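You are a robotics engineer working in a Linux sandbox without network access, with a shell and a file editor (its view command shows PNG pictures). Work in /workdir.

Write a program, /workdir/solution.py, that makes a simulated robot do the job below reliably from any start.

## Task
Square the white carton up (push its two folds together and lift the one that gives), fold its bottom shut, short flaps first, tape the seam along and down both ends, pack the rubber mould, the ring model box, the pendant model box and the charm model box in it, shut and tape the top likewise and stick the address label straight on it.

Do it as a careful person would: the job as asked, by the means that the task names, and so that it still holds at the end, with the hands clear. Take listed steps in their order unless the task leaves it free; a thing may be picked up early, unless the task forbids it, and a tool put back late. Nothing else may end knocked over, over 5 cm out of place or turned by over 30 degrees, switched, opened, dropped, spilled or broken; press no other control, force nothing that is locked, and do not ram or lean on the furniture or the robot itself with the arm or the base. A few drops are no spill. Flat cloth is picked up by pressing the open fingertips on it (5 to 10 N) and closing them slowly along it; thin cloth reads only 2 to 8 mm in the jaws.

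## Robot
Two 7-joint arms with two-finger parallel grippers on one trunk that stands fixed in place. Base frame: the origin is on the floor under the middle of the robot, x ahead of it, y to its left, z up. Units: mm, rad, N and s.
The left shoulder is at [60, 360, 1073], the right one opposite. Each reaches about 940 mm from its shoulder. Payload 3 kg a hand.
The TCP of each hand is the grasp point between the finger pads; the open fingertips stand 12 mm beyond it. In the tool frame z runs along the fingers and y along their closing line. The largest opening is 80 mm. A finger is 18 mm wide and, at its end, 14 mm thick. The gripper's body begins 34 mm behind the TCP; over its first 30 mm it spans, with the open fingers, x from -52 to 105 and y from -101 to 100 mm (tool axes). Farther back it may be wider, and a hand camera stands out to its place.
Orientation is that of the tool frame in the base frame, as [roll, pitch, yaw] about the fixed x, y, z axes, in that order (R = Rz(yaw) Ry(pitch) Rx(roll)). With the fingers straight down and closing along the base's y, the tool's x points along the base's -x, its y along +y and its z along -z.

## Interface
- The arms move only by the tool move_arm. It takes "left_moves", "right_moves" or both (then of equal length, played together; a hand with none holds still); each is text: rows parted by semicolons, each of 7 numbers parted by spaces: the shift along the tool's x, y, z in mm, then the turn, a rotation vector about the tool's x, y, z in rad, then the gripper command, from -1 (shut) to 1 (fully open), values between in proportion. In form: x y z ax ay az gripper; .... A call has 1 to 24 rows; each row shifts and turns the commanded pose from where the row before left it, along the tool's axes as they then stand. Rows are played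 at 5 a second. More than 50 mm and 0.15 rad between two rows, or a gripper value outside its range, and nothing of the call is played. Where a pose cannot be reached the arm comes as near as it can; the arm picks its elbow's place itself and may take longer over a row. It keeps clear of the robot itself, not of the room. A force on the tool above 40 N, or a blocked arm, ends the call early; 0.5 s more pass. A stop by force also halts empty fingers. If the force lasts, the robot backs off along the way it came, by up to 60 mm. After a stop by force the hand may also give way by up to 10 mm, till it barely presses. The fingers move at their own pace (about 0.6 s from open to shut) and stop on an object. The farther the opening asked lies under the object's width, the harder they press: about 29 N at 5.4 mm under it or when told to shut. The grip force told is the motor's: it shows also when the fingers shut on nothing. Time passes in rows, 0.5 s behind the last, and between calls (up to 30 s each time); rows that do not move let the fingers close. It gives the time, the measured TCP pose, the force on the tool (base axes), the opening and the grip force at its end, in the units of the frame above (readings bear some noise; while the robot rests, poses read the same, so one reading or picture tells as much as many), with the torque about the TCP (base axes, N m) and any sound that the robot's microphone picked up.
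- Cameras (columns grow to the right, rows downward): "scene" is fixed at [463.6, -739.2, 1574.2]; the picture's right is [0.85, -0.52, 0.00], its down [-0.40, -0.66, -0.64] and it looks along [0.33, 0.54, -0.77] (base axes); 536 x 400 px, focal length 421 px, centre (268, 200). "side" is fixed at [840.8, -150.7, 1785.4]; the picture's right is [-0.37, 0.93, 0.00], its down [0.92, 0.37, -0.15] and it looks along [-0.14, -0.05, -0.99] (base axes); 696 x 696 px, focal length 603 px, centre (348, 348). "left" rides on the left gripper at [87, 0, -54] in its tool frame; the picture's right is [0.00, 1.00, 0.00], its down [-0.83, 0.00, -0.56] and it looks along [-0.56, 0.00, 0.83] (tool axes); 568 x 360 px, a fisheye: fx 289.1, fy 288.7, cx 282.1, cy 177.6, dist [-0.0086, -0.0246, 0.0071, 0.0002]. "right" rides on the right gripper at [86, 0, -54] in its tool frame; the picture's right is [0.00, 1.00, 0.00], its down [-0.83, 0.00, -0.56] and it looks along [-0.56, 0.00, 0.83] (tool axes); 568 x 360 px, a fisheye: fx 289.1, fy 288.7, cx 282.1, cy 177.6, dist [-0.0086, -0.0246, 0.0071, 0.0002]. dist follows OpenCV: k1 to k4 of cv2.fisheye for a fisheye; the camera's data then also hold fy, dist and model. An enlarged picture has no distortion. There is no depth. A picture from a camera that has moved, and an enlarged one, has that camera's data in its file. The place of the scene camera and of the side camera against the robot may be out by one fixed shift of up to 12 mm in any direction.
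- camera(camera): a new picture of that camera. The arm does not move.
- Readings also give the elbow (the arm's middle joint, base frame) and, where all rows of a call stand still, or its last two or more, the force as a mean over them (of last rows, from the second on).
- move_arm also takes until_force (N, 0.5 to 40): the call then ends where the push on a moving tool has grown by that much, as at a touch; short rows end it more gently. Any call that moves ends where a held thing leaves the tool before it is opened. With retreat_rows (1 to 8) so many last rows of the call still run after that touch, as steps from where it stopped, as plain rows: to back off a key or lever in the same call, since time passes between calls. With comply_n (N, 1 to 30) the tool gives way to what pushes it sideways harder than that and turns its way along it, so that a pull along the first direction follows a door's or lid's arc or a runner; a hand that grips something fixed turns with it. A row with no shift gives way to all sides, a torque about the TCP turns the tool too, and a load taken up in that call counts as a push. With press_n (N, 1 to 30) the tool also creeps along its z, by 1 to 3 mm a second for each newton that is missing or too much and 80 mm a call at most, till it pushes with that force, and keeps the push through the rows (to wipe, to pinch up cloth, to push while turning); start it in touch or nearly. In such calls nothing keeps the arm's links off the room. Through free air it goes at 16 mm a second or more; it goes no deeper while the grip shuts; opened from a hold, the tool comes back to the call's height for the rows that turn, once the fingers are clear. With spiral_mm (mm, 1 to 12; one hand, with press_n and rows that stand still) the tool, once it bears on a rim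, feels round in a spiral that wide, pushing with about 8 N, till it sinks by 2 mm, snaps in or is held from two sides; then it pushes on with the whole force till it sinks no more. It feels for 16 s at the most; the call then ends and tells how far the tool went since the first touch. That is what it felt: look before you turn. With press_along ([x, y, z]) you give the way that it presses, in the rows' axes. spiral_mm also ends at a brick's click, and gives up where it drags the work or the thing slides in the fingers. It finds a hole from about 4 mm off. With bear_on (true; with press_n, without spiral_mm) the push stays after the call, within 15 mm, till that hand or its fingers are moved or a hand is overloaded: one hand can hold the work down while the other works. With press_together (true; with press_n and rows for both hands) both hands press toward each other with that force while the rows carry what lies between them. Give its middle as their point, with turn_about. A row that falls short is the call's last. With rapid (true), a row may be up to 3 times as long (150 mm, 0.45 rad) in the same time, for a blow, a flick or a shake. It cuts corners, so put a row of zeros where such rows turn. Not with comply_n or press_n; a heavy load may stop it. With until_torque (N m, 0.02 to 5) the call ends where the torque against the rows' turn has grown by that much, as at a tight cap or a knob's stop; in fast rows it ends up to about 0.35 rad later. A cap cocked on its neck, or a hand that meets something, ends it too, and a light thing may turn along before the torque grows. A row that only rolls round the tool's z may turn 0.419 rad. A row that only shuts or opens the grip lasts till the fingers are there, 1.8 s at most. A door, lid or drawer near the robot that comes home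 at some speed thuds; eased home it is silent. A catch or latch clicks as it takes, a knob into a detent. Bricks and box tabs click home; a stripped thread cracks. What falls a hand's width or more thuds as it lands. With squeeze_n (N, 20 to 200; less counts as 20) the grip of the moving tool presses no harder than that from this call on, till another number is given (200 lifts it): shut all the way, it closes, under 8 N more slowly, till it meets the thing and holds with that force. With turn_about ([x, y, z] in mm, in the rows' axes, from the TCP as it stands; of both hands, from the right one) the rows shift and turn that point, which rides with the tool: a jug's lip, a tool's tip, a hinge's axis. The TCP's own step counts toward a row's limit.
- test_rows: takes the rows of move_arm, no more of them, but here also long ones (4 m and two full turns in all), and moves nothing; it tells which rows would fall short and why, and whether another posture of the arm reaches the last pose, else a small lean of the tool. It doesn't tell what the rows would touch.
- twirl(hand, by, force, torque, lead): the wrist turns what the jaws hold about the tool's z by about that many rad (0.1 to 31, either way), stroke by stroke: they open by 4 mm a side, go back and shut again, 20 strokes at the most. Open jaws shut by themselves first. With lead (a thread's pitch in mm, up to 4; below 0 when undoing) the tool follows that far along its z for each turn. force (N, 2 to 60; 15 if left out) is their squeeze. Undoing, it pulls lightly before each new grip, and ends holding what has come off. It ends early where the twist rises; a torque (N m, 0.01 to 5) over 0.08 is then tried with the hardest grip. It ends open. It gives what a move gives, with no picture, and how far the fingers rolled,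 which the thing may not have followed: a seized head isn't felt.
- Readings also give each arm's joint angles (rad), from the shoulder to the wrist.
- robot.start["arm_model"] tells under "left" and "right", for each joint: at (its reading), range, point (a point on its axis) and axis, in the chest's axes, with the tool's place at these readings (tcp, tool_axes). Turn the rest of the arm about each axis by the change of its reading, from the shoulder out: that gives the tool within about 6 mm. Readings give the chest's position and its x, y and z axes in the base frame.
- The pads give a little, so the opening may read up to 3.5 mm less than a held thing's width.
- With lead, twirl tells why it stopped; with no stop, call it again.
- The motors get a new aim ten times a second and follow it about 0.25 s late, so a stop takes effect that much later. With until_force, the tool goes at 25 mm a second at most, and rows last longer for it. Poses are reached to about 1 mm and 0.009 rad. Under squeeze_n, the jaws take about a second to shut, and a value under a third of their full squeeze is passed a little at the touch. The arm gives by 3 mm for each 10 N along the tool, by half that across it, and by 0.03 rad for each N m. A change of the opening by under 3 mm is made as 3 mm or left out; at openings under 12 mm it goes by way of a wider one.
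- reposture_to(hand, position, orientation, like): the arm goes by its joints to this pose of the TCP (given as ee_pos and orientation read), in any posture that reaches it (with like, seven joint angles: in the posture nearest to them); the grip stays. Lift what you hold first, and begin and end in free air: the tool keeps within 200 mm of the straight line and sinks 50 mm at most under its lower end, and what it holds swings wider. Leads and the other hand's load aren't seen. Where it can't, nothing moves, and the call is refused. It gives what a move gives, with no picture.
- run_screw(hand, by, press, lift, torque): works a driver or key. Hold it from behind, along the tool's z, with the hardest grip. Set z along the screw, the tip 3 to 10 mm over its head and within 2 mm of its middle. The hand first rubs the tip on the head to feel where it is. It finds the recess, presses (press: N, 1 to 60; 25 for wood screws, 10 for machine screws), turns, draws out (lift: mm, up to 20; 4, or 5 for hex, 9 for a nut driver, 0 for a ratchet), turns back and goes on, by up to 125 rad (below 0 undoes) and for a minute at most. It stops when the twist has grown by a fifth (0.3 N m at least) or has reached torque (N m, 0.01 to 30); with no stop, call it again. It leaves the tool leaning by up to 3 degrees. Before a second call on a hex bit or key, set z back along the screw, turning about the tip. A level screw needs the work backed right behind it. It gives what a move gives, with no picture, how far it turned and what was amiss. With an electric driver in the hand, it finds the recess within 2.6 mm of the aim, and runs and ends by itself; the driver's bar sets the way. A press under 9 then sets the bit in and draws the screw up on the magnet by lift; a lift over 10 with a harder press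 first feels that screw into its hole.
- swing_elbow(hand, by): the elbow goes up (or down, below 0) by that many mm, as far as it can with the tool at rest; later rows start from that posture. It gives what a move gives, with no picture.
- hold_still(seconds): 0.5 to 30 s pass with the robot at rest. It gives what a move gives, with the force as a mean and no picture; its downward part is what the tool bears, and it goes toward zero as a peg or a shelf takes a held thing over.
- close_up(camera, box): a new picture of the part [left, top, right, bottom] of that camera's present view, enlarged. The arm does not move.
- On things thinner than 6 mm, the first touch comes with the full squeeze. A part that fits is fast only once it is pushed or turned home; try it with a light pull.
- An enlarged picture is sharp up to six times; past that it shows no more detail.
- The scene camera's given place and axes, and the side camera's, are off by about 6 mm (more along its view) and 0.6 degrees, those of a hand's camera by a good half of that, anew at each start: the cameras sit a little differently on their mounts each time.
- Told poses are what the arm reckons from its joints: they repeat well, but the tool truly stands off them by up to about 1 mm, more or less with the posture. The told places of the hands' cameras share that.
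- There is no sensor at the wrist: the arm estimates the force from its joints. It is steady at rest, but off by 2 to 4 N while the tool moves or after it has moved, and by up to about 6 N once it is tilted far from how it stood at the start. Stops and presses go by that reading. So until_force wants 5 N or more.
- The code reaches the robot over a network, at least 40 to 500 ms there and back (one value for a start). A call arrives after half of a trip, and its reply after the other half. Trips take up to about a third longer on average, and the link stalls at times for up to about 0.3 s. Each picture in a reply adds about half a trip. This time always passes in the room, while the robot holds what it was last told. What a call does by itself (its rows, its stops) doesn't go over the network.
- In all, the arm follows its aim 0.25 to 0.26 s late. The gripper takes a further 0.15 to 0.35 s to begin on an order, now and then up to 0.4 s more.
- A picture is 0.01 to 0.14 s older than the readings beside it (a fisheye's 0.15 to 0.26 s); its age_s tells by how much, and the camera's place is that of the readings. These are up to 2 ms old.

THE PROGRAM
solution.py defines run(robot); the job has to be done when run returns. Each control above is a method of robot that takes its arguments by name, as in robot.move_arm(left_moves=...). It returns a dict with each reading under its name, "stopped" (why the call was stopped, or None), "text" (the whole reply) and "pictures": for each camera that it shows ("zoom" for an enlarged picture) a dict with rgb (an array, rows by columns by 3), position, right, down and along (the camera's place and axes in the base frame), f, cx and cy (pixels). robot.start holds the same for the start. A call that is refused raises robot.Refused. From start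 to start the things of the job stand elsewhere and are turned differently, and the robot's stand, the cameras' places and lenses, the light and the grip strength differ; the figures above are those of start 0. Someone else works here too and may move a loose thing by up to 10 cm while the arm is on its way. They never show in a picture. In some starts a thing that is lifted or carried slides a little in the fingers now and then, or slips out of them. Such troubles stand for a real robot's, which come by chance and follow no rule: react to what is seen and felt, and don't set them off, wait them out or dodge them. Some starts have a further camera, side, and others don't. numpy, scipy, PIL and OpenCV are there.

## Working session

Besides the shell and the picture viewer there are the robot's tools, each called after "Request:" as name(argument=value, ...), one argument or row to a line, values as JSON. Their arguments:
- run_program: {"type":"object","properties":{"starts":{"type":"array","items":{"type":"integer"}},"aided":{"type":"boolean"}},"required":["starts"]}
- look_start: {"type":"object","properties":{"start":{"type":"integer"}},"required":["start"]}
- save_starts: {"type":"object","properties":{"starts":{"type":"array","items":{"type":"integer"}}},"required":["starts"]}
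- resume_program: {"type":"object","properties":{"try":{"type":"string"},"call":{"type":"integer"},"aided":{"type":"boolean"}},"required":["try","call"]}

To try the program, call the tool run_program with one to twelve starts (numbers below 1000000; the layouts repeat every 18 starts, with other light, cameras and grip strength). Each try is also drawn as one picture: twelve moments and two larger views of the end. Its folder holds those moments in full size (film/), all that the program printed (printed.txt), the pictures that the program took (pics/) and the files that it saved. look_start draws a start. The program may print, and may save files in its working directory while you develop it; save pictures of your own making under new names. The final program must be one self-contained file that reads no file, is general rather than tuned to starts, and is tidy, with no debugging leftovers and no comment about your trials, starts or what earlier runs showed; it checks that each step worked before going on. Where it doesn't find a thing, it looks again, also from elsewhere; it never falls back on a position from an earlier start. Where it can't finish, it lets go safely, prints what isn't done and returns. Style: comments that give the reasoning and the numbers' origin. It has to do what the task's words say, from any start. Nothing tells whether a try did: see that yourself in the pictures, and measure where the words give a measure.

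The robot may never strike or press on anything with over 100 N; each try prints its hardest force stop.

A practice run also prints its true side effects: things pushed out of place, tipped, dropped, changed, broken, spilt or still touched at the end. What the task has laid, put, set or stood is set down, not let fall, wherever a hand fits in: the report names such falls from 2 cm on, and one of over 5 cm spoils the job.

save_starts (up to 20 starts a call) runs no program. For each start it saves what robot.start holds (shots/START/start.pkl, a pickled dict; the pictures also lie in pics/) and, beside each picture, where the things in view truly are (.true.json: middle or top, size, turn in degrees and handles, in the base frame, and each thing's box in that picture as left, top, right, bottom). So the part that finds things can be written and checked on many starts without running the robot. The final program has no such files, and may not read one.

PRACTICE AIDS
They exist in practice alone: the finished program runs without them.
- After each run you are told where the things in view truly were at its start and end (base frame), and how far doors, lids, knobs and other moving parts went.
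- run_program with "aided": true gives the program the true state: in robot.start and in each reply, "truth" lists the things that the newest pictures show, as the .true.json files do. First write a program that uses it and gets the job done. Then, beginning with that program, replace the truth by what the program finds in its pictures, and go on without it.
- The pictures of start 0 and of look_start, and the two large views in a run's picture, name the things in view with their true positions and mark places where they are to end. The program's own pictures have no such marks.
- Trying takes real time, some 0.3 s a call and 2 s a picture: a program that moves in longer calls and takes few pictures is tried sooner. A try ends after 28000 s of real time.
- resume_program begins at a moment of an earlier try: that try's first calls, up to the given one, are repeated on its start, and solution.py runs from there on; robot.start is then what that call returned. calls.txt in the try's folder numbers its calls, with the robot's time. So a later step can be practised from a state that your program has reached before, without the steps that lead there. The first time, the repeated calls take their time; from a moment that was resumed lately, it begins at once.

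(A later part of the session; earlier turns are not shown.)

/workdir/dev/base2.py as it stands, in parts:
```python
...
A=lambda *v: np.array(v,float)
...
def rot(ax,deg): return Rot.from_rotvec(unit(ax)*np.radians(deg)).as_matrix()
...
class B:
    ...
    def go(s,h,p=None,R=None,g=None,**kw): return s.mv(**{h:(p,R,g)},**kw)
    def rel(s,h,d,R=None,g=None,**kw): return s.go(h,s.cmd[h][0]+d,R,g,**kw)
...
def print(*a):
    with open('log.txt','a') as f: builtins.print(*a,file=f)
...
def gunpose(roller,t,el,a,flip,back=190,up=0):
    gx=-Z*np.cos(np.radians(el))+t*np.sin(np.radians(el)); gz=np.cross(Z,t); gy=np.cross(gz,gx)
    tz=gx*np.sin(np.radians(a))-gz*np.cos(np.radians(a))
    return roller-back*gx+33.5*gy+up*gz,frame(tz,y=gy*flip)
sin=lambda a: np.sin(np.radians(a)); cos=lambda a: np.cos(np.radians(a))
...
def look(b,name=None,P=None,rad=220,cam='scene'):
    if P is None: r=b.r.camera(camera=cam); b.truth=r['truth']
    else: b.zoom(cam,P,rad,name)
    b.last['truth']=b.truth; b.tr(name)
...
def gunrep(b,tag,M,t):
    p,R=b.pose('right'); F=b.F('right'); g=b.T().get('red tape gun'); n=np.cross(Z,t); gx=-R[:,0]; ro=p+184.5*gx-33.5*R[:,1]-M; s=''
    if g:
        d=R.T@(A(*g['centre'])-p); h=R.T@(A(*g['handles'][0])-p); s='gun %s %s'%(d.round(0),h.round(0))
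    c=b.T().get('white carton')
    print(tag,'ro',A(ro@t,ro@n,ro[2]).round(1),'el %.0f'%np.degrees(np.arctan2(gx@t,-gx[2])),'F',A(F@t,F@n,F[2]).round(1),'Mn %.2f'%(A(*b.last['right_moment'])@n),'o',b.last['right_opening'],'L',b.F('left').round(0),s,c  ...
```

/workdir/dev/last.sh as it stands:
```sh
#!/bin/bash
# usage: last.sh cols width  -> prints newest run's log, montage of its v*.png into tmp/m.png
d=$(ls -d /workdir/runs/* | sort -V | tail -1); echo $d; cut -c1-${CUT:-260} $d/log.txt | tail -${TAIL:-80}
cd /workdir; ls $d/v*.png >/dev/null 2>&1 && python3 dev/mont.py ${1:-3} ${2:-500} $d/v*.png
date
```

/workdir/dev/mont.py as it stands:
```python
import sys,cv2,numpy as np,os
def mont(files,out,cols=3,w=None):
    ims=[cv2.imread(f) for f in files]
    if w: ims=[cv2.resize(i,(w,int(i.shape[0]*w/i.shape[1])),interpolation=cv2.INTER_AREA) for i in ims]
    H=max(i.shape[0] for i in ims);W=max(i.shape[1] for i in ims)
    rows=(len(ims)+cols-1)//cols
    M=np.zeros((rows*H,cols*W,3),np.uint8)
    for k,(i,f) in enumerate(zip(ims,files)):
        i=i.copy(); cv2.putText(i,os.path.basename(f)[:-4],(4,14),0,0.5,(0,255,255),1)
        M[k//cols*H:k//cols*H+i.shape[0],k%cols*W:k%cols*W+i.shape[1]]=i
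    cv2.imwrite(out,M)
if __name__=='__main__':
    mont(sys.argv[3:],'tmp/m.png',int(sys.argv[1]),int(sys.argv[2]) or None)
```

View /workdir/start0/pics/000_scene.png

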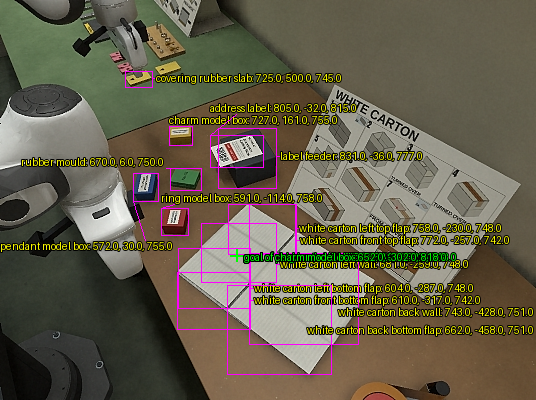

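View /workdir/start0/pics/000_side.png

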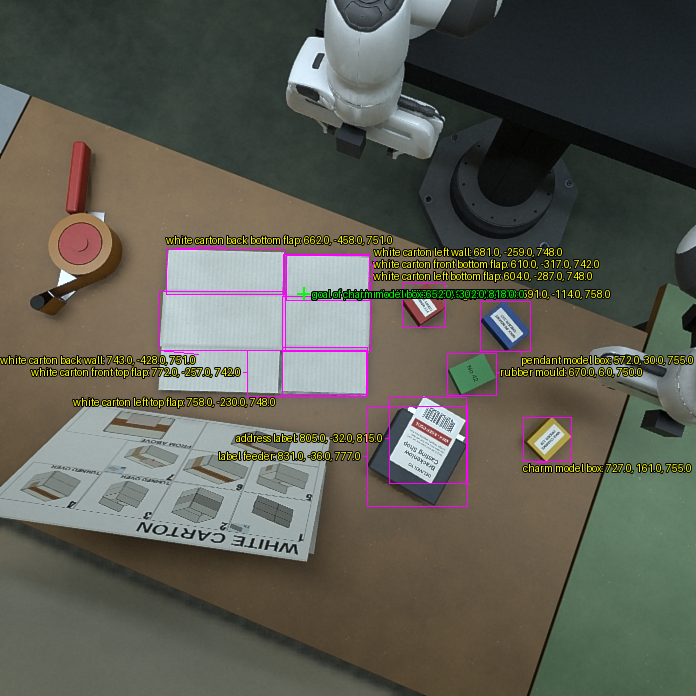

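```bash
cd /workdir && sed -n '205,232p' runs/042_start13/calls.txt | cut -c1-200; python3 -c "
import json,sys
for t in json.load(open('shots/13/pics/000_side.true.json'))['things']: print(t)"; grep -n "^def gunrep" -A8 dev/base2.py | cut -c1-600; ls tmp
```

```text
205 350.2 s camera
206 350.5 s close_up
207 350.7 s camera
208 350.9 s close_up
209 352.1 s hold_still
210 353.2 s move_arm
211 355.0 s move_arm
212 357.1 s move_arm
213 358.0 s move_arm
214 358.1 s camera
215 360.6 s move_arm
216 362.1 s move_arm
217 362.9 s move_arm
218 363.8 s move_arm
219 364.6 s move_arm
220 365.5 s move_arm
221 366.3 s move_arm
222 367.6 s move_arm
223 368.9 s move_arm
224 370.1 s move_arm
225 371.4 s move_arm
226 373.1 s move_arm
227 374.7 s hold_still
228 376.4 s hold_still
229 378.0 s hold_still
230 379.6 s hold_still
231 381.3 s hold_still
232 382.9 s hold_still
{'name': 'white carton', 'centre': [541.0, -111.0, 742.0], 'size': [210.0, 96.0, 4.0], 'yaw': -96.0, 'tilt': 0, 'foot_top_z': [740.0, 743.0], 'box': [277, 285, 365, 403]}
{'name': 'rubber mould', 'centre': [510.0, 80.0, 750.0], 'size': [48.0, 66.0, 21.0], 'yaw': 19.0, 'tilt': 0, 'foot_top_z': [740.0, 761.0], 'box': [317, 433, 369, 495]}
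{'name': 'white carton inside', 'top': [500.0, -107.0, 818.0], 'size': [198.0, 138.0], 'yaw': -96.0}
{'name': 'ring model box', 'centre': [417.0, 76.0, 758.0], 'size': [52.0, 52.0, 36.0], 'yaw': 2.0, 'tilt': 0, 'foot_top_z': [740.0, 776.0], 'box': [396, 440, 439, 484]}
{'name': 'pendant model box', 'centre': [506.0, 281.0, 755.0], 'size': [70.0, 48.0, 30.0], 'yaw': 59.0, 'tilt': 0, 'foot_top_z': [740.0, 770.0], 'box': [306, 611, 346, 671]}
{'name': 'charm model box', 'centre': [623.0, 258.0, 755.0], 'size': [60.0, 45.0, 30.0], 'yaw': -105.0, 'tilt': 0, 'foot_top_z': [740.0, 770.0], 'box': [215, 577, 269, 639]}
{'name': 'address label', 'centre': [719.0, 113.0, 815.0], 'size': [76.0, 114.0, 0.0], 'yaw': -61.0, 'tilt': 0, 'foot_top_z': [814.0, 816.0], 'box': [109, 427, 223, 529]}
{'name': 'white carton left wall', 'centre': [544.0, -81.0, 748.0], 'moves': 'turns', 'axis': [-0.99, 0.1, 0.0], 'pivot': [537.0, -156.0, 749.0], 'now': 2.0, 'shut_open': [90.0, 0.0], 'box': [280, 284, 364, 402]}
{'name': 'white carton back wall', 'centre': [526.0, -261.0, 751.0], 'moves': 'turns', 'axis': [-0.99, 0.1, 0.0], 'pivot': [516.0, -365.0, 749.0], 'now': 178.0, 'shut_open': [90.0, 0.0], 'box': [295, 152, 384, 295]}
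{'name': 'white carton front top flap', 'centre': [627.0, -120.0, 742.0], 'handles': [[657.0, -123.0, 742.0]], 'moves': 'turns', 'axis': [-0.1, -0.99, 0.0], 'pivot': [589.0, -116.0, 742.0], 'now': 0.0, 'shut_open': [90.0, 0.0], 'box': [221, 275, 296, 390]}
{'name': 'white carton left top flap', 'centre': [626.0, -90.0, 748.0], 'handles': [[656.0, -93.0, 748.0]], 'moves': 'turns', 'axis': [0.1, 0.99, -0.03], 'pivot': [588.0, -86.0, 748.0], 'now': 0.0, 'shut_open': [90.0, 0.0], 'box': [224, 279, 298, 390]}
{'name': 'white carton back top flap', 'centre': [612.0, -269.0, 751.0], 'handles': [[642.0, -272.0, 751.0]], 'moves': 'turns', 'axis': [0.1, 0.99, 0.0], 'pivot': [574.0, -265.0, 751.0], 'now': 0.0, 'shut_open': [90.0, 0.0], 'box': [241, 185, 296, 282]}
{'name': 'white carton front bottom flap', 'centre': [456.0, -103.0, 742.0], 'handles': [[429.0, -66.0, 742.0]], 'moves': 'turns', 'axis': [0.1, 0.99, 0.0], 'pivot': [493.0, -107.0, 742.0], 'now': 0.0, 'shut_open': [90.0, 0.0], 'box': [352, 292, 421, 408]}
{'name': 'white carton left bottom flap', 'centre': [462.0, -73.0, 748.0], 'handles': [[430.0, -94.0, 749.0]], 'moves': 'turns', 'axis': [-0.1, -0.99, 0.03], 'pivot': [500.0, -77.0, 748.0], 'now': 0.0, 'shut_open': [90.0, 0.0], 'box': [347, 295, 418, 407]}
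{'name': 'white carton back bottom flap', 'centre': [440.0, -252.0, 751.0], 'handles': [[407.0, -283.0, 751.0]], 'moves': 'turns', 'axis': [-0.1, -0.99, 0.0], 'pivot': [478.0, -256.0, 751.0], 'now': 0.0, 'shut_open': [90.0, 0.0], 'box': [366, 178, 433, 299]}
{'name': 'white carton right wall', 'centre': [523.0, -291.0, 744.0], 'moves': 'turns', 'axis': [-0.99, 0.1, 0.0], 'pivot': [531.0, -216.0, 743.0], 'now': 2.0, 'shut_open': [90.0, 0.0]}
248:def gunrep(b,tag,M,t):
249-    p,R=b.pose('right'); F=b.F('right'); g=b.T().get('red tape gun'); n=np.cross(Z,t); gx=-R[:,0]; ro=p+184.5*gx-33.5*R[:,1]-M; s=''
250-    if g:
251-        d=R.T@(A(*g['centre'])-p); h=R.T@(A(*g['handles'][0])-p); s='gun %s %s'%(d.round(0),h.round(0))
252-    c=b.T().get('white carton')
253-    print(tag,'ro',A(ro@t,ro@n,ro[2]).round(1),'el %.0f'%np.degrees(np.arctan2(gx@t,-gx[2])),'F',A(F@t,F@n,F[2]).round(1),'Mn %.2f'%(A(*b.last['right_moment'])@n),'o',b.last['right_opening'],'L',b.F('left').round(0),s,c and (c['centre'],c['yaw'],c['tilt']),[x for x in b.T().values() if 'tape' in x['name'] and 'gun' not in x['name']] or '')
g1.py
k1.py
k2.py
m.png
ortho.py
scene0.png
scene1.png
side0.png
side1.png
side2.png
```

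View /workdir/runs/042_start13/v02_near.png

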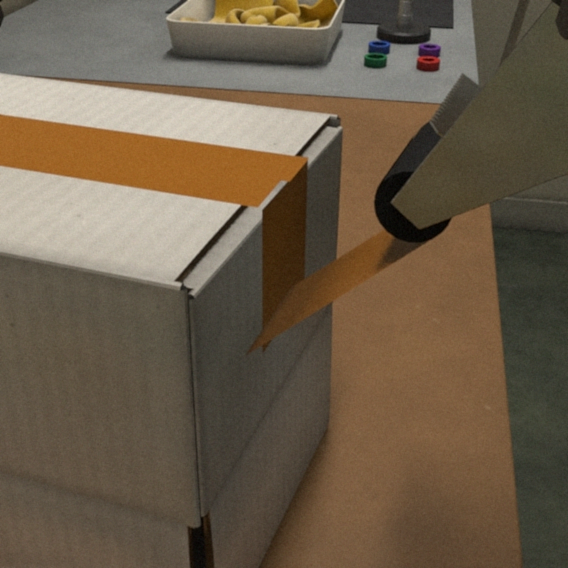

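```bash
cd /workdir && cat > dev/e1.py <<'EOF'
def run(robot):
    b=B(robot); t=rot(Z,169)@X; M=A(600,-166.5,914); n=np.cross(Z,t); gp=lambda s,z,el: gunpose(M+t*s+Z*z,t,el,0,1,184.5)
    b.go('right',*gp(116,-60,-72),step=5); gunrep(b,'a',M,t)
    def sup(el): return max(12.5,-11.5*cos(el+90)+25.5*sin(el+90))
    for el in(-60,-50,-45,-40,-35,-30,-25,-20):
        b.go('right',*gp(102+sup(el),-58,el),step=8,rest=2); gunrep(b,el,M,t)
    look(b,'cut',M+100*t,130)
    for k in range(6):
        b.rel('right',10*t,step=5); gunrep(b,k,M,t)
    look(b,'cut',M+100*t,130)
EOF
cat dev/base2.py dev/e1.py > solution.py
```

```text
(no output)
```

Request:
resume_program(
  try="042_start13",
  call=225,
  aided=true,
)

```text
start 13: the program ran to its end; ended at 396 s after 19 calls; force stops 0; side effects: pc carton back bottom is still touched; pc gun is still touched; picture: runs/043_start13/film.png
truly, at the start (base frame, mm): white carton middle [541.0, -111.0, 742.0], turned -96.0 degrees; rubber mould middle [510.0, 80.0, 750.0], turned 19.0 degrees; white carton inside top [500.0, -107.0, 818.0], turned -96.0 degrees; ring model box middle [417.0, 76.0, 758.0], turned 2.0 degrees; pendant model box middle [506.0, 281.0, 755.0], turned 59.0 degrees; charm model box middle [623.0, 258.0, 755.0], turned -105.0 degrees; address label middle [719.0, 113.0, 815.0], turned -61.0 degrees; white carton left wall middle [544.0, -81.0, 748.0], turned to 2.0 degrees (shut 90.0, open 0.0); white carton back wall middle [526.0, -261.0, 751.0], turned to 178.0 degrees (shut 90.0, open 0.0); white carton front top flap middle [627.0, -120.0, 742.0], turned to 0.0 degrees (shut 90.0, open 0.0); white carton left top flap middle [626.0, -90.0, 748.0], turned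 to 0.0 degrees (shut 90.0, open 0.0); white carton back top flap middle [612.0, -269.0, 751.0], turned to 0.0 degrees (shut 90.0, open 0.0); white carton front bottom flap middle [456.0, -103.0, 742.0], turned to 0.0 degrees (shut 90.0, open 0.0); white carton left bottom flap middle [462.0, -73.0, 748.0], turned to 0.0 degrees (shut 90.0, open 0.0); white carton back bottom flap middle [440.0, -252.0, 751.0], turned to 0.0 degrees (shut 90.0, open 0.0); white carton right wall middle [523.0, -291.0, 744.0], turned to 2.0 degrees (shut 90.0, open 0.0)
truly, at the end (base frame, mm): white carton middle [599.0, -244.0, 864.0], turned -7.0 degrees; rubber mould middle [510.0, 80.0, 750.0], turned 19.0 degrees; white carton inside top [608.0, -168.0, 906.0], turned -7.0 degrees; ring model box middle [417.0, 76.0, 758.0], turned 2.0 degrees; pendant model box middle [506.0, 281.0, 755.0], turned 59.0 degrees; charm model box middle [623.0, 258.0, 755.0], turned -105.0 degrees; address label middle [719.0, 113.0, 815.0], turned -61.0 degrees; white carton back bottom flap middle [616.0, -129.0, 912.0], turned to 90.0 degrees (shut 90.0, open 0.0); white carton right bottom flap middle [678.0, -175.0, 908.0], turned to 89.7 degrees (shut 90.0, open 0.0); red tape gun middle [421.0, -133.0, 1008.0], turned -11.0 degrees; white carton back wall middle [621.0, -92.0, 864.0], turned to 91.3 degrees (shut 90.0, open 0.0); white carton front bottom flap middle [603.0, -206.0, 912.0], turned to 89.9 degrees (shut 90.0, open 0.0); white carton right wall middle [716.0, -181.0, 864.0], turned to 88.7 degrees (shut 90.0, open 0.0); white carton left bottom flap middle [541.0, -160.0, 908.0], turned to 89.7 degrees (shut 90.0, open 0.0); white carton left wall middle [504.0, -154.0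, 864.0], turned to 88.7 degrees (shut 90.0, open 0.0); white carton left top flap middle [503.0, -154.0, 782.0], turned to -0.9 degrees (shut 90.0, open 0.0)
truly, parts that move: white carton left wall turns from 90 (shut) to 0 (open) degrees: 2 at the start, 2 to 88.7 on the way, 88.7 at the end; white carton back wall turns from 90 (shut) to 0 (open) degrees: 178 at the start, 91.3 to 178 on the way, 91.3 at the end; white carton front top flap turns from 90 (shut) to 0 (open) degrees: 0 at the start, 0 to 1.2 on the way, 0.8 at the end; white carton left top flap turns from 90 (shut) to 0 (open) degrees: 0 at the start, -0.9 to 0 on the way, -0.9 at the end; white carton back top flap turns from 90 (shut) to 0 (open) degrees: 0 at the start, 0 to 0 on the way, 0 at the end; white carton front bottom flap turns from 90 (shut) to 0 (open) degrees: 0 at the start, 0 to 90 on the way, 89.9 at the end; white carton left bottom flap turns from 90 (shut) to 0 (open) degrees: 0 at the start, 0 to 89.7 on the way, 89.7 at the end; white carton back bottom flap turns from 90 (shut) to 0 (open) degrees: 0 at the start, 0 to 90 on the way, 90 at the end
```

```bash
cd /workdir && CUT=170 dev/last.sh 2 500
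```

```text
/workdir/runs/043_start13
a ro [115.8   0.7 -59.6] el -72 F [ 4.2  1.7 -4.8] Mn -0.78 o 22.0 L [4. 2. 8.] gun [-42.  18.  -0.] [51.  1. -0.] ([591.0, -243.0, 864.0], -9.0, 90) 
-60 ro [115.7   0.  -58. ] el -60 F [ 6.1  1.6 -5.4] Mn -0.88 o 22.0 L [4. 2. 8.] gun [-43.  17.  -1.] [51.  1. -1.] ([591.0, -243.0, 864.0], -9.0, 90) 
-50 ro [115.1   0.3 -58.2] el -50 F [ 4.1  0.1 -6.2] Mn -0.88 o 22.0 L [4. 2. 8.] gun [-43.  18.  -1.] [51.  1. -1.] ([591.0, -243.0, 864.0], -9.0, 90) 
-45 ro [115.1   0.2 -57.9] el -45 F [ 4.5  1.4 -5.6] Mn -0.84 o 22.0 L [4. 2. 8.] gun [-43.  17.  -1.] [51.  1. -1.] ([591.0, -243.0, 864.0], -9.0, 90) 
   ! heard : snap
-40 ro [116.3  -0.4 -57.8] el -40 F [ 6.1  1.6 -5.4] Mn -0.99 o 22.0 L [5. 3. 8.] gun [-42.  17.  -1.] [51.  2. -1.] ([591.0, -243.0, 864.0], -9.0, 90) 
-35 ro [118.4  -1.1 -57.4] el -35 F [ 4.8  1.  -5. ] Mn -1.01 o 22.0 L [5. 2. 8.] gun [-43.  17.  -1.] [51.  1. -1.] ([591.0, -243.0, 864.0], -9.0, 90) 
-30 ro [121.7  -2.1 -55.7] el -30 F [ 7.7  1.3 -0.3] Mn -1.07 o 22.0 L [6. 2. 8.] gun [-42.  17.  -0.] [51.  1. -1.] ([592.0, -243.0, 864.0], -9.0, 90) 
-25 ro [122.   -1.7 -55.1] el -25 F [ 5.9  1.7 -0.2] Mn -0.89 o 22.0 L [6. 2. 6.] gun [-42.  17.  -0.] [51.  1. -1.] ([599.0, -243.0, 864.0], -7.0, 90) 
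-20 ro [127.2  -2.  -53.5] el -19 F [10.2  2.3  5.1] Mn -1.13 o 22.0 L [6. 3. 6.] gun [-43.  17.  -1.] [51.  1. -1.] ([599.0, -243.0, 864.0], -7.0, 90) 
  T cut white carton [599.0, -243.0, 864.0] y-7.0 t90 Kbf=90 Kw=91.3 fbf=90 lbf=90 ltf=-1 lw=88.7 rbf=90 rw=88.7
0 ro [129.1   0.8 -56.3] el -21 F [-0.3  1.3 -5. ] Mn -0.45 o 22.0 L [4. 3. 7.] gun [-43.  17.  -1.] [51.  1. -1.] ([599.0, -244.0, 864.0], -7.0, 90) 
1 ro [139.2   0.4 -56.5] el -21 F [-0.2  2.5 -5. ] Mn -0.38 o 22.0 L [4. 3. 7.] gun [-43.  18.  -1.] [51.  1. -1.] ([599.0, -244.0, 864.0], -7.0, 90) 
2 ro [149.2   0.3 -56.5] el -21 F [-0.1  2.5 -5.1] Mn -0.38 o 22.0 L [4. 3. 6.] gun [-42.  16.  -1.] [51.  1. -1.] ([599.0, -244.0, 864.0], -7.0, 90) 
3 ro [159.5   0.7 -56.5] el -21 F [-0.7  2.  -4.8] Mn -0.33 o 22.0 L [4. 3. 7.] gun [-42.  16.  -0.] [51.  1. -1.] ([599.0, -244.0, 864.0], -7.0, 90) 
4 ro [168.9   0.2 -57.2] el -21 F [ 0.4  1.3 -4.7] Mn -0.40 o 22.0 L [4. 3. 6.] gun [-42.  17.  -1.] [52.  1. -1.] ([599.0, -244.0, 864.0], -7.0, 90) 
5 ro [178.8   0.9 -57. ] el -21 F [-0.5  1.8 -4.9] Mn -0.32 o 22.0 L [4. 3. 7.] gun [-42.  17.  -1.] [52.  1. -1.] ([599.0, -244.0, 864.0], -7.0, 90) 
  T cut white carton [599.0, -244.0, 864.0] y-7.0 t90 Kbf=90 Kw=91.3 fbf=90 lbf=90 ltf=-1 lw=88.7 rbf=90 rw=88.7
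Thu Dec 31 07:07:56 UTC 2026
```

```bash
cd /workdir
cat tmp/ortho.py; python3 - <<'EOF'
import json,glob,os
for s in range(18):
    T={}
    for f in glob.glob(f'/workdir/shots/{s}/pics/*.true.json'):
        for t in json.load(open(f))['things']: T[t['name']]=t
    o=[]
    for n,k in(('white carton','C'),('red tape gun','G'),('label feeder','F'),('address label','L'),('rubber mould','m'),('ring model box','r'),('pendant model box','p'),('charm model box','c')):
        if n in T: o.append('%s(%d,%d|%d)'%(k,*T[n]['centre'][:2],T[n]['yaw']))
    print(s,'side' if os.path.exists(f'/workdir/shots/{s}/pics/000_side.png') else '----',' '.join(o))
EOF
```

```text
import sys; sys.path.insert(0,'dev')
from base0 import *
import pickle
ims=[]
for s in range(18):
    d=pickle.load(open(f'shots/{s}/start.pkl','rb'))
    k=3.0
    xs=np.arange(1150,250,-k); ys=np.arange(500,-950,-k)
    X,Y=np.meshgrid(xs,ys,indexing='ij'); P=np.stack([X,Y,X*0+742],-1)
    out=np.zeros(X.shape+(3,),np.uint8)
    for c in ['scene','side','left','right']:
        p=d['pictures'][c]; uv=proj(p,P).astype(np.float32)
        im=cv2.remap(p['rgb'],uv[...,0],uv[...,1],cv2.INTER_LINEAR)
        H,W=p['rgb'].shape[:2]
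        ok=(uv[...,0]>0)&(uv[...,0]<W-1)&(uv[...,1]>0)&(uv[...,1]<H-1)
        if c in('left','right'): ok&=(uv[...,1]<245)&(np.hypot(uv[...,0]-284,uv[...,1]-180)<280)
        if c=='right': ok&=Y<-50
        if c=='left': ok&=Y>-50
        out[ok]=im[ok]
    out=out[:,:,::-1].copy()
    for x in range(300,1150,100):
        for y in range(-900,500,100): cv2.circle(out,(int((500-y)/k),int((1150-x)/k)),2 if (y==0 or x==500) else 1,(0,255,255) if (y==0 or x==500) else (255,255,0),-1)
    cv2.putText(out,str(s),(5,22),0,0.8,(0,255,255),2)
    ims.append(out)
cv2.imwrite('tmp/m.png',np.vstack([np.hstack(ims[i*3:i*3+3]) for i in range(6)]))
0 side C(691,-287|-70) F(831,-36|-98) L(805,-32|-98) m(670,6|47) r(591,-114|56) p(572,30|-119) c(727,161|-25)
1 side C(669,-246|-101) F(776,4|-99) L(750,8|-99) m(746,132|62) r(506,-6|-138) p(529,130|177) c(598,-23|115)
2 side C(540,-135|-65) F(726,175|-83) L(700,172|-83) m(586,121|-176) r(472,45|-29) p(541,205|1) c(476,132|164)
3 side C(519,-210|-31) G(597,-507|12) F(665,-11|-103) L(640,-5|-103) m(535,27|-10) r(385,-1|-112) p(434,122|21) c(566,181|125)
4 side C(550,-173|-27) F(681,199|-115) L(657,210|-115) m(526,73|163) r(442,94|-19) p(493,306|-137) c(530,208|-31)
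5 side C(637,-156|-125) L(780,72|-82) m(487,-33|-2) r(596,45|-110) p(641,177|110) c(561,283|29)
6 side C(596,-206|-80) F(757,41|-99) L(731,45|-99) m(567,229|-8) r(508,1|-163) p(663,181|-7) c(595,5|-22)
7 side L(896,-77|-109) m(749,-81|-107) r(775,106|-19) p(630,-89|5) c(788,16|92)
8 side C(574,-265|-105) F(726,-29|-111) L(702,-20|-111) m(511,-22|-22) r(541,145|-176) p(446,103|-177) c(692,109|31)
9 side C(493,-248|-88) L(681,-118|-117) m(432,-77|109) r(503,37|-71) p(442,172|-127) c(628,43|-95)
10 side C(652,-209|-97) F(690,-6|-71) L(665,-14|-71) m(643,147|69) r(468,-210|70) p(528,21|-179) c(401,-49|125)
11 side C(552,-180|-96) L(777,49|-83) m(607,-11|109) r(544,78|-142) p(510,238|-22) c(652,116|-1)
12 side C(692,-215|-100) F(714,93|-96) L(688,95|-96) m(679,213|-100) r(583,108|-157) p(572,256|173) c(625,-21|-6)
13 side C(541,-111|-96) L(719,113|-61) m(510,80|19) r(417,76|2) p(506,281|59) c(623,258|-105)
14 side C(534,-145|-23) L(728,75|-103) m(559,93|115) r(446,104|145) p(629,267|-126) c(509,232|178)
15 side C(738,-282|-111) L(856,33|-87) m(703,-53|-41) r(623,55|133) p(736,79|118) c(681,209|-141)
16 side C(653,-147|-98) L(744,157|-95) m(626,67|-31) r(531,50|-2) p(579,242|57) c(487,177|126)
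17 side C(654,-116|-85) F(801,152|-86) L(775,150|-86) m(621,177|-73) r(472,141|-6) p(503,363|83) c(641,387|125)
```

```bash
cd /workdir && python3 tmp/ortho.py && cp tmp/m.png tmp/layouts.png
```

```text
(no output)
```

View /workdir/tmp/layouts.png

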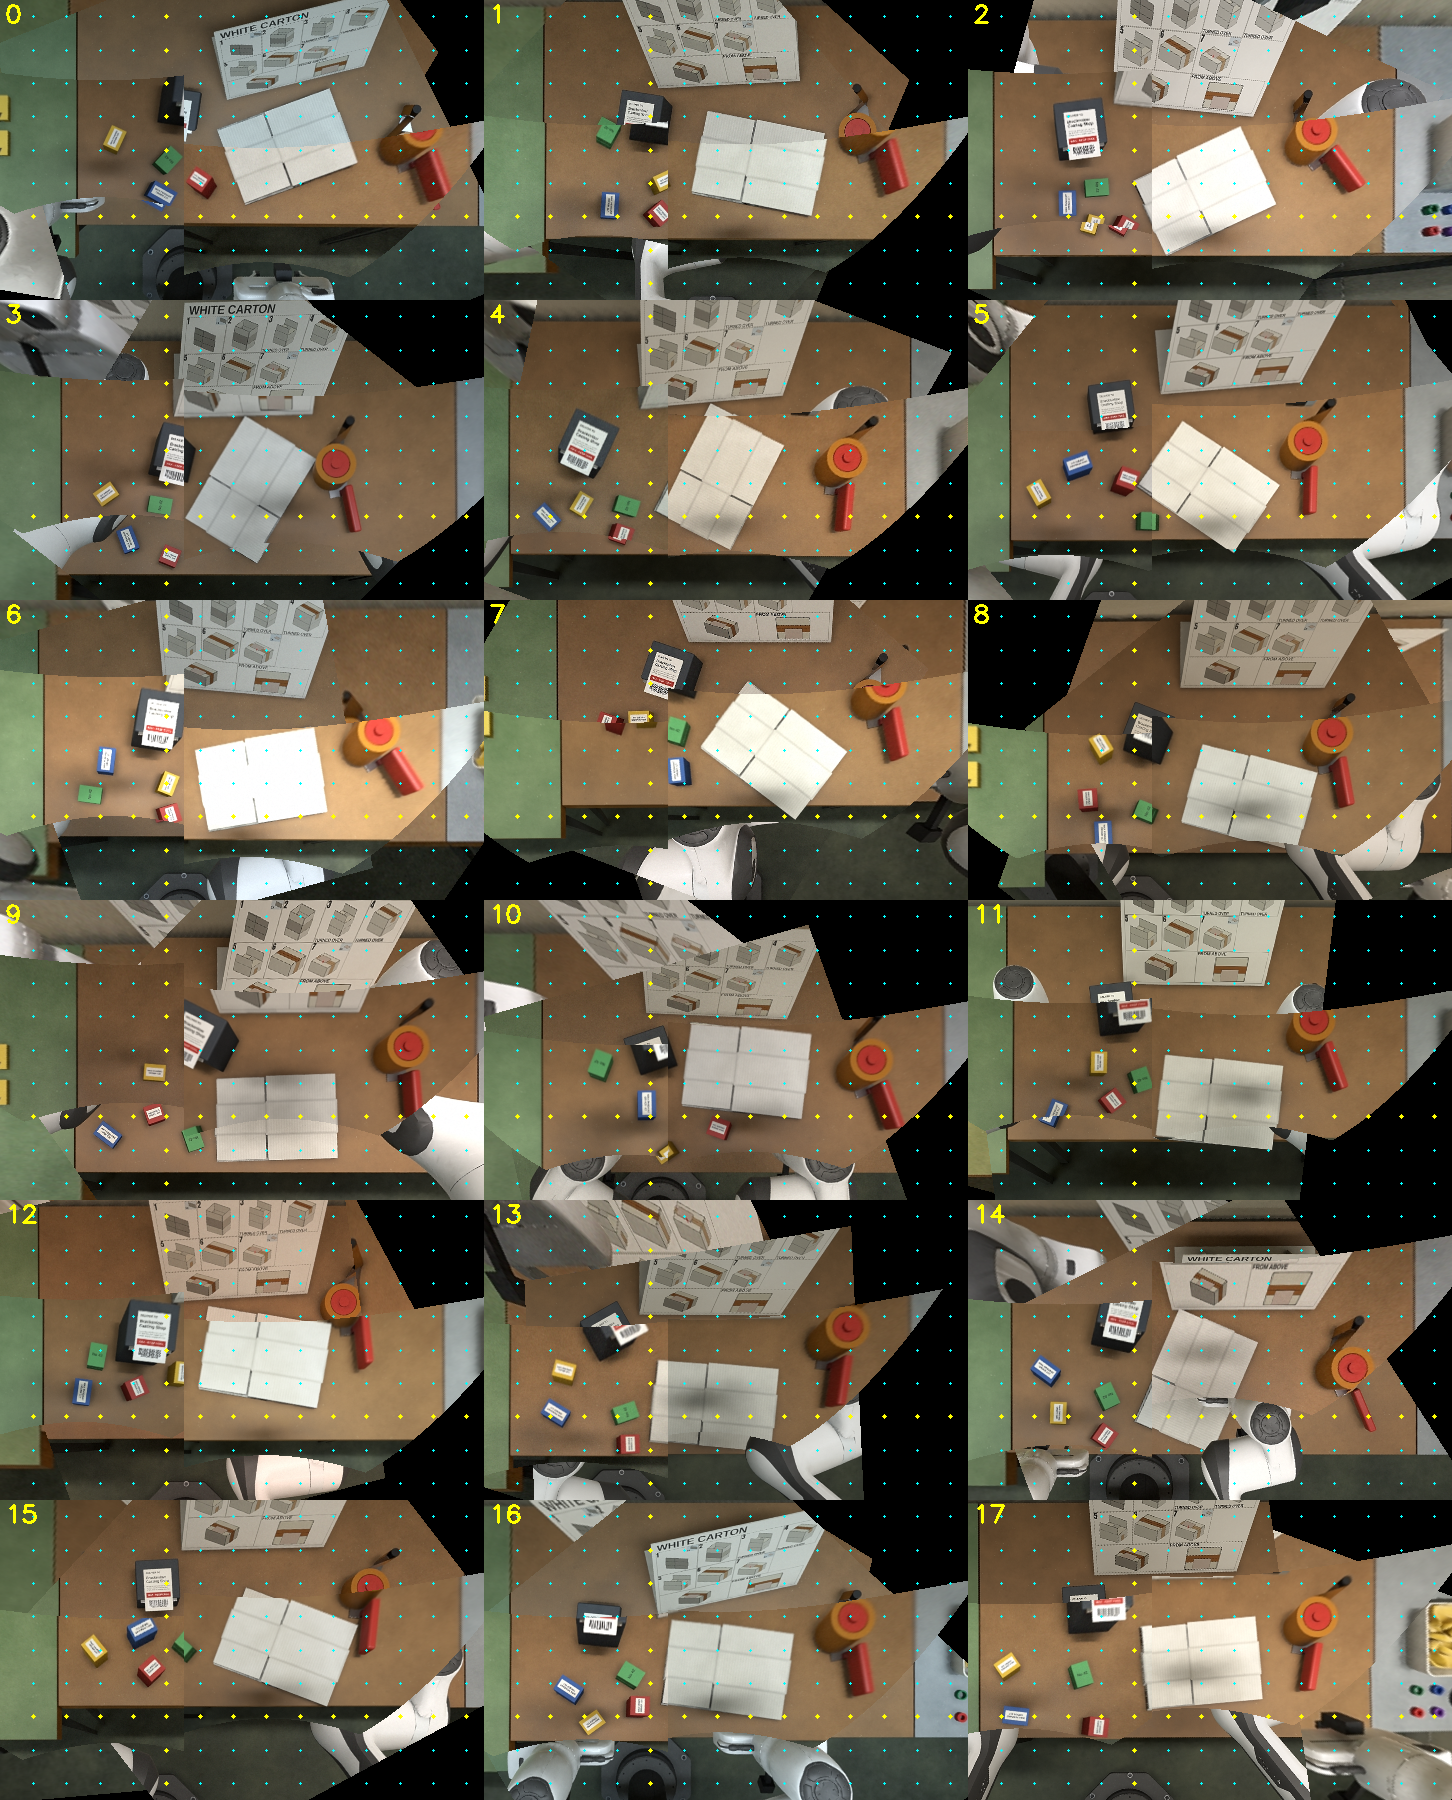

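```bash
cd /workdir && for r in 031 033; do echo "=== $r"; awk '/^def run/,0' runs/${r}_start13/solution.py; cut -c1-170 runs/${r}_start13/log.txt | tail -32; done; echo; awk '/^def run/,0' runs/023_start13/solution.py
```

```text
=== 031
def run(robot):
    b=B(robot); look(b); m,u,w,th=sframe(b); print(m,u,th)
    p=m-78*w+108*Z; R=frame(-Z,x=-u); m2=A(545,-140,864)
    path=[(m+(m2-m)*k+rot(Z,70*k)@(p-m)+3*Z*(0<k<1),rot(Z,70*k)@R) for k in np.linspace(0,1,8)]
    plan2(b,'right',[(p+60*Z,R)]+path); b.grip('right',40); b.go('right',p,R,40); b.grip('right',0); b.st('pinch',['right']); b.tr()
    b.rel('left',150*Y); b.mv(right=path,step=15); b.tr('turned'); b.grip('right',40); b.rel('right',80*Z); look(b); m,u,w,th=sframe(b); print(m,u,th)
    H=m+44.5*Z
    R=lean(w,20,-1); P=H+5*w
    plan2(b,'right',[tip(P+110*Z,R),tip(P,R)]); b.grip('right',80); look(b,'pre',H,cam='side')
    b.go('right',*tip(P+8*Z,R),step=10); b.st('hold',['right']); b.tr()
    H=m+48*Z; d=-w; R=lean(d,75,1)
    def hand(a,r=50,off=10): return tip(H-75*d-45*u+r*(Z*cos(a)+d*sin(a))+off*(Z*sin(a)-d*cos(a)),R)
    plan2(b,'left',[hand(0,50,80),hand(40)]); b.grip('left',0); b.go('left',*hand(-10))
    for a0,a1 in((0,15),(15,30),(30,40)):
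        b.mv(left=[hand(k) for k in range(a0,a1+1,5)],step=8); b.st(a1); b.tr()
    look(b,'two',H,cam='side')
    b.rel('right',-10*w+120*Z,step=10); b.rel('right',-250*w+100*Z); b.tr('out'); look(b,'out',H)
    for a0,a1 in((40,60),(60,80)):
        b.mv(left=[(lambda p:(p[0],lean(d,75-(k-40),1)))(hand(k,50+(k-40)*0.2)) for k in range(a0,a1+1,5)],step=8); b.st(a1,['left']); b.tr()
    look(b,'long',H)
  T None white carton [450.0, -234.0, 864.0] y-90.0 t90 Kbf=-4 Kw=92.6 fbf=-2 ftf=0 lbf=91 ltf=-1 lw=87.4 rbf=72 rw=87.4
[ 526.67099123 -237.48160934  864.        ] [ 0. -1.  0.] 87.4
  plan right 0.46 6 direct 0.45 6
pinch t=158.4 r p[447.7, -236.8, 972.9] F[-1.2, 0.1, 0.6] o3.2
  T  white carton [448.0, -234.0, 864.0] y-90.0 t90 Kbf=-4 Kw=92.6 fbf=0 ftf=0 lbf=86 ltf=-1 lw=87.4 rbf=72 rw=87.4
  T turned white carton [515.0, -212.0, 864.0] y-20.0 t90 Kbf=-4 Kw=92.6 fbf=0 ftf=0 lbf=84 ltf=-1 lw=87.4 rbf=72 rw=87.4
  T None white carton [515.0, -212.0, 864.0] y-20.0 t90 Kbf=-4 Kw=92.7 fbf=0 ftf=0 lbf=74 lw=87.3 rbf=72 rtf=0 rw=87.3
[ 544.61828875 -141.19520163  864.        ] [ 0.93969262 -0.34202014  0.        ] 87.3
  plan right 0.26 6 direct 0.08 6
   reposture [-0.89 -0.5   1.01  2.02  0.77  1.31  1.84]
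  T pre white carton [515.0, -212.0, 864.0] y-20.0 t90 Kbf=-4 Ktf=1 Kw=92.7 fbf=0 ftf=0 lbf=74 lw=87.3 rbf=72 rw=87.3
hold t=176.3 r p[545.9, -140.3, 922.8] F[-0.1, 0.2, 3.2] o79.8
  T  white carton [514.0, -212.0, 864.0] y-20.0 t90 Kbf=-4 Ktf=1 Kw=92.6 fbf=0 ftf=0 lbf=91 lw=87.4 rbf=91 rw=87.4
  plan left 0.51 9 direct -2.01 6
   reposture [ 0.26  0.12 -0.    1.88  1.3   1.54 -2.01]
15 t=188.3 l p[529.3, -50.0, 964.4] F[4.6, 7.4, 2.8] o0.0 | r p[545.6, -142.0, 923.6] F[-2.2, -3.2, 4.7] o80.0
  T  white carton [513.0, -214.0, 864.0] y-20.0 t89 Kbf=9 Ktf=1 Kw=92.6 fbf=0 ftf=0 lbf=91 lw=87.4 rbf=91 rw=87.4
30 t=189.8 l p[524.5, -63.8, 963.2] F[5.7, 7.9, 6.0] o0.0 | r p[545.4, -141.1, 923.1] F[-0.9, -2.0, 3.2] o80.0
  T  white carton [514.0, -229.0, 864.0] y-17.0 t90 Kbf=8 Ktf=1 Kw=92.6 fbf=0 ftf=2 lbf=91 lw=87.4 rbf=91 rw=87.4
40 t=191.0 l p[522.4, -70.3, 961.4] F[6.4, 8.4, 9.8] o0.0 | r p[545.4, -141.3, 923.1] F[-0.9, -2.7, 2.8] o80.0
  T  white carton [514.0, -231.0, 864.0] y-17.0 t90 Kbf=14 Ktf=0 Kw=92.6 fbf=0 ftf=3 lbf=91 lw=87.4 rbf=91 rw=87.4
  T two white carton [514.0, -231.0, 864.0] y-17.0 t90 Kbf=14 Ktf=0 Kw=92.6 fbf=0 ftf=3 lbf=91 lw=87.4 rbf=91 rw=87.4
  T out white carton [515.0, -246.0, 864.0] y-15.0 t90 Kbf=2 Ktf=-1 Kw=92.6 fbf=0 lbf=62 ltf=-1 lw=87.4 rbf=87 rw=87.4
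  T out white carton [515.0, -246.0, 864.0] y-15.0 t90 Kbf=2 Ktf=-1 Kw=92.6 fbf=0 lbf=62 ltf=-1 lw=87.4 rbf=87 rw=87.4
60 t=198.7 l p[515.0, -88.8, 949.9] F[1.7, 3.5, 2.8] o0.0
  T  white carton [514.0, -264.0, 864.0] y-13.0 t90 Kbf=2 Ktf=-1 Kw=92.6 fbf=0 lbf=62 ltf=-1 lw=87.4 rbf=87 rw=87.4
80 t=200.3 l p[509.8, -102.0, 934.3] F[1.7, 1.8, 2.9] o0.0
  T  white carton [514.0, -277.0, 864.0] y-11.0 t90 Kbf=2 Ktf=-1 Kw=92.6 fbf=0 lbf=62 ltf=-1 lw=87.4 rbf=87 rw=87.4
  T long white carton [514.0, -277.0, 864.0] y-11.0 t90 Kbf=2 Ktf=-1 Kw=92.6 fbf=0 lbf=62 ltf=-1 lw=87.4 rbf=87 rw=87.4
=== 033
def run(robot):
    b=B(robot); look(b,cam='side'); m,u,w,th=sframe(b); print(m,u,th)
    H=m+48*Z; d=-w
    def edge(a,r): 
        R=lean(d,45,1)
        return H-76.7*d+r*(Z*cos(a)+d*sin(a))-R@[0,0,13],R
    b.rel('left',40*Z); b.go('left',*edge(-4,100)); b.go('left',*edge(-4,82)); b.st('free'); 
    for r in(78,76,74,72,70):
        b.go('left',*edge(-4,r)); b.st(r,['left'])
        if b.F('left')[2]>12: break
    for a in range(0,41,4):
        b.go('left',*edge(a,r),step=3); b.st(a); b.tr()
        if b.F('left')[2]>25: break
    look(b,'two',H,cam='side'); b.snap('left','l')
  T None white carton [514.0, -212.0, 864.0] y-20.0 t90 Kbf=-4 Kw=92.7 fbf=0 ftf=0 lbf=106 lw=87.3 rbf=108 rtf=0 rw=87.3
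[ 543.61828875 -141.19520163  864.        ] [ 0.93969262 -0.34202014  0.        ] 87.3
free t=187.1 l p[575.5, -55.3, 1003.2] F[1.4, 1.3, 2.5] o70.0 | r p[530.5, -178.7, 907.7] F[-1.0, 1.1, 4.4] o80.0
78 t=188.0 l p[575.3, -54.8, 999.3] F[1.2, 0.6, 3.9] o70.0
76 t=188.8 l p[575.2, -55.3, 997.9] F[2.9, 2.3, 5.6] o70.0
74 t=189.7 l p[575.2, -55.0, 997.5] F[2.2, 2.9, 8.0] o70.0
72 t=190.5 l p[575.2, -54.6, 996.9] F[2.1, 3.6, 11.7] o70.0
70 t=191.3 l p[575.5, -54.9, 995.9] F[2.5, 3.5, 14.1] o70.0
0 t=192.4 l p[573.7, -59.4, 995.7] F[0.8, 4.5, 11.0] o70.0 | r p[530.4, -179.0, 907.7] F[-0.9, 0.4, 4.2] o80.0
  T  white carton [514.0, -212.0, 864.0] y-20.0 t90 Kbf=0 Kw=92.7 fbf=0 ftf=0 lbf=106 lw=87.3 rbf=108 rtf=0 rw=87.3
4 t=193.4 l p[572.2, -63.9, 995.5] F[1.5, 4.1, 12.8] o70.0 | r p[530.4, -179.1, 907.7] F[-1.0, 0.0, 4.1] o80.0
  T  white carton [514.0, -213.0, 864.0] y-20.0 t90 Kbf=4 Kw=92.7 fbf=0 ftf=0 lbf=106 lw=87.3 rbf=108 rtf=0 rw=87.3
8 t=194.5 l p[570.5, -68.4, 995.3] F[1.1, 2.4, 15.3] o70.0 | r p[530.4, -179.1, 907.7] F[-1.0, 0.3, 4.1] o80.0
  T  white carton [514.0, -213.0, 864.0] y-20.0 t90 Kbf=8 Kw=92.7 fbf=0 ftf=0 lbf=106 lw=87.3 rbf=108 rtf=0 rw=87.3
12 t=195.5 l p[568.8, -72.9, 994.0] F[3.4, 6.7, 15.3] o70.0 | r p[530.4, -179.1, 907.7] F[-1.1, 0.2, 4.2] o80.0
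  T  white carton [514.0, -213.0, 864.0] y-20.0 t90 Kbf=11 Kw=92.7 fbf=0 ftf=1 lbf=106 lw=87.3 rbf=108 rtf=0 rw=87.3
16 t=196.6 l p[567.5, -76.6, 993.5] F[2.4, 5.8, 14.3] o70.0 | r p[530.5, -179.2, 907.6] F[-1.2, 0.0, 4.3] o80.0
  T  white carton [514.0, -213.0, 864.0] y-20.0 t90 Kbf=14 Kw=92.7 fbf=0 ftf=1 lbf=106 lw=87.3 rbf=108 rtf=0 rw=87.3
20 t=197.6 l p[565.7, -82.0, 991.7] F[1.0, 5.7, 14.7] o70.0 | r p[530.5, -179.2, 907.6] F[-1.1, -0.1, 4.1] o80.0
  T  white carton [514.0, -213.0, 864.0] y-20.0 t90 Kbf=19 Kw=92.7 fbf=0 ftf=1 lbf=106 lw=87.3 rbf=108 rtf=0 rw=87.3
24 t=198.7 l p[564.0, -86.2, 989.7] F[2.5, 3.7, 12.6] o70.0 | r p[530.5, -179.2, 907.6] F[-1.4, 0.3, 4.3] o80.0
  T  white carton [514.0, -213.0, 864.0] y-20.0 t90 Kbf=23 Kw=92.7 fbf=0 ftf=1 lbf=106 lw=87.3 rbf=108 rtf=0 rw=87.3
28 t=199.7 l p[562.7, -90.4, 987.3] F[3.0, 3.2, 12.0] o70.0 | r p[530.5, -179.2, 907.6] F[-1.4, 0.4, 4.3] o80.0
  T  white carton [514.0, -213.0, 864.0] y-20.0 t90 Kbf=27 Kw=92.7 fbf=0 ftf=1 lbf=106 lw=87.3 rbf=108 rtf=0 rw=87.3
32 t=200.8 l p[561.2, -94.4, 984.5] F[2.5, 3.5, 11.3] o70.0 | r p[530.6, -179.2, 907.6] F[-1.3, 0.1, 4.3] o80.0
  T  white carton [514.0, -213.0, 864.0] y-20.0 t90 Kbf=31 Kw=92.7 fbf=0 ftf=1 lbf=106 lw=87.3 rbf=108 rtf=0 rw=87.3
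36 t=201.9 l p[559.8, -98.8, 980.6] F[3.0, 3.4, 10.7] o70.0 | r p[530.6, -179.2, 907.5] F[-1.3, 0.3, 4.4] o80.0
  T  white carton [514.0, -213.0, 864.0] y-20.0 t90 Kbf=36 Kw=92.7 fbf=0 ftf=1 lbf=106 lw=87.3 rbf=108 rtf=0 rw=87.3
40 t=202.9 l p[558.2, -102.6, 977.4] F[2.4, 3.3, 10.7] o70.0 | r p[530.6, -179.2, 907.5] F[-1.4, -0.1, 4.2] o80.0
  T  white carton [514.0, -213.0, 864.0] y-20.0 t90 Kbf=40 Kw=92.7 fbf=0 ftf=1 lbf=106 lw=87.3 rbf=108 rtf=0 rw=87.3
  T two white carton [514.0, -213.0, 864.0] y-20.0 t90 Kbf=40 Kw=92.7 fbf=0 ftf=1 lbf=106 lw=87.3 rbf=108 rtf=0 rw=87.3

def run(robot):
    b=B(robot); c,u,v=cframe(b)
    square(b,c,u,v,100)
    b.go('right',press_n=12,press_along=(b.cmd['right'][1].T@-Z).tolist(),bear_on=True,rest=4); b.st('cradle'); b.tr()
    b.rel('left',-60*u+30*Z); b.rel('left',200*Z); look(b); c,u,v=cframe(b)
    sidefold(b,'left',c,u,v)
    b.rel('right',10*Z+10*u,step=4); b.rel('right',40*Z+40*u); b.rel('right',100*Z); look(b,'free',c+60*Z)
```

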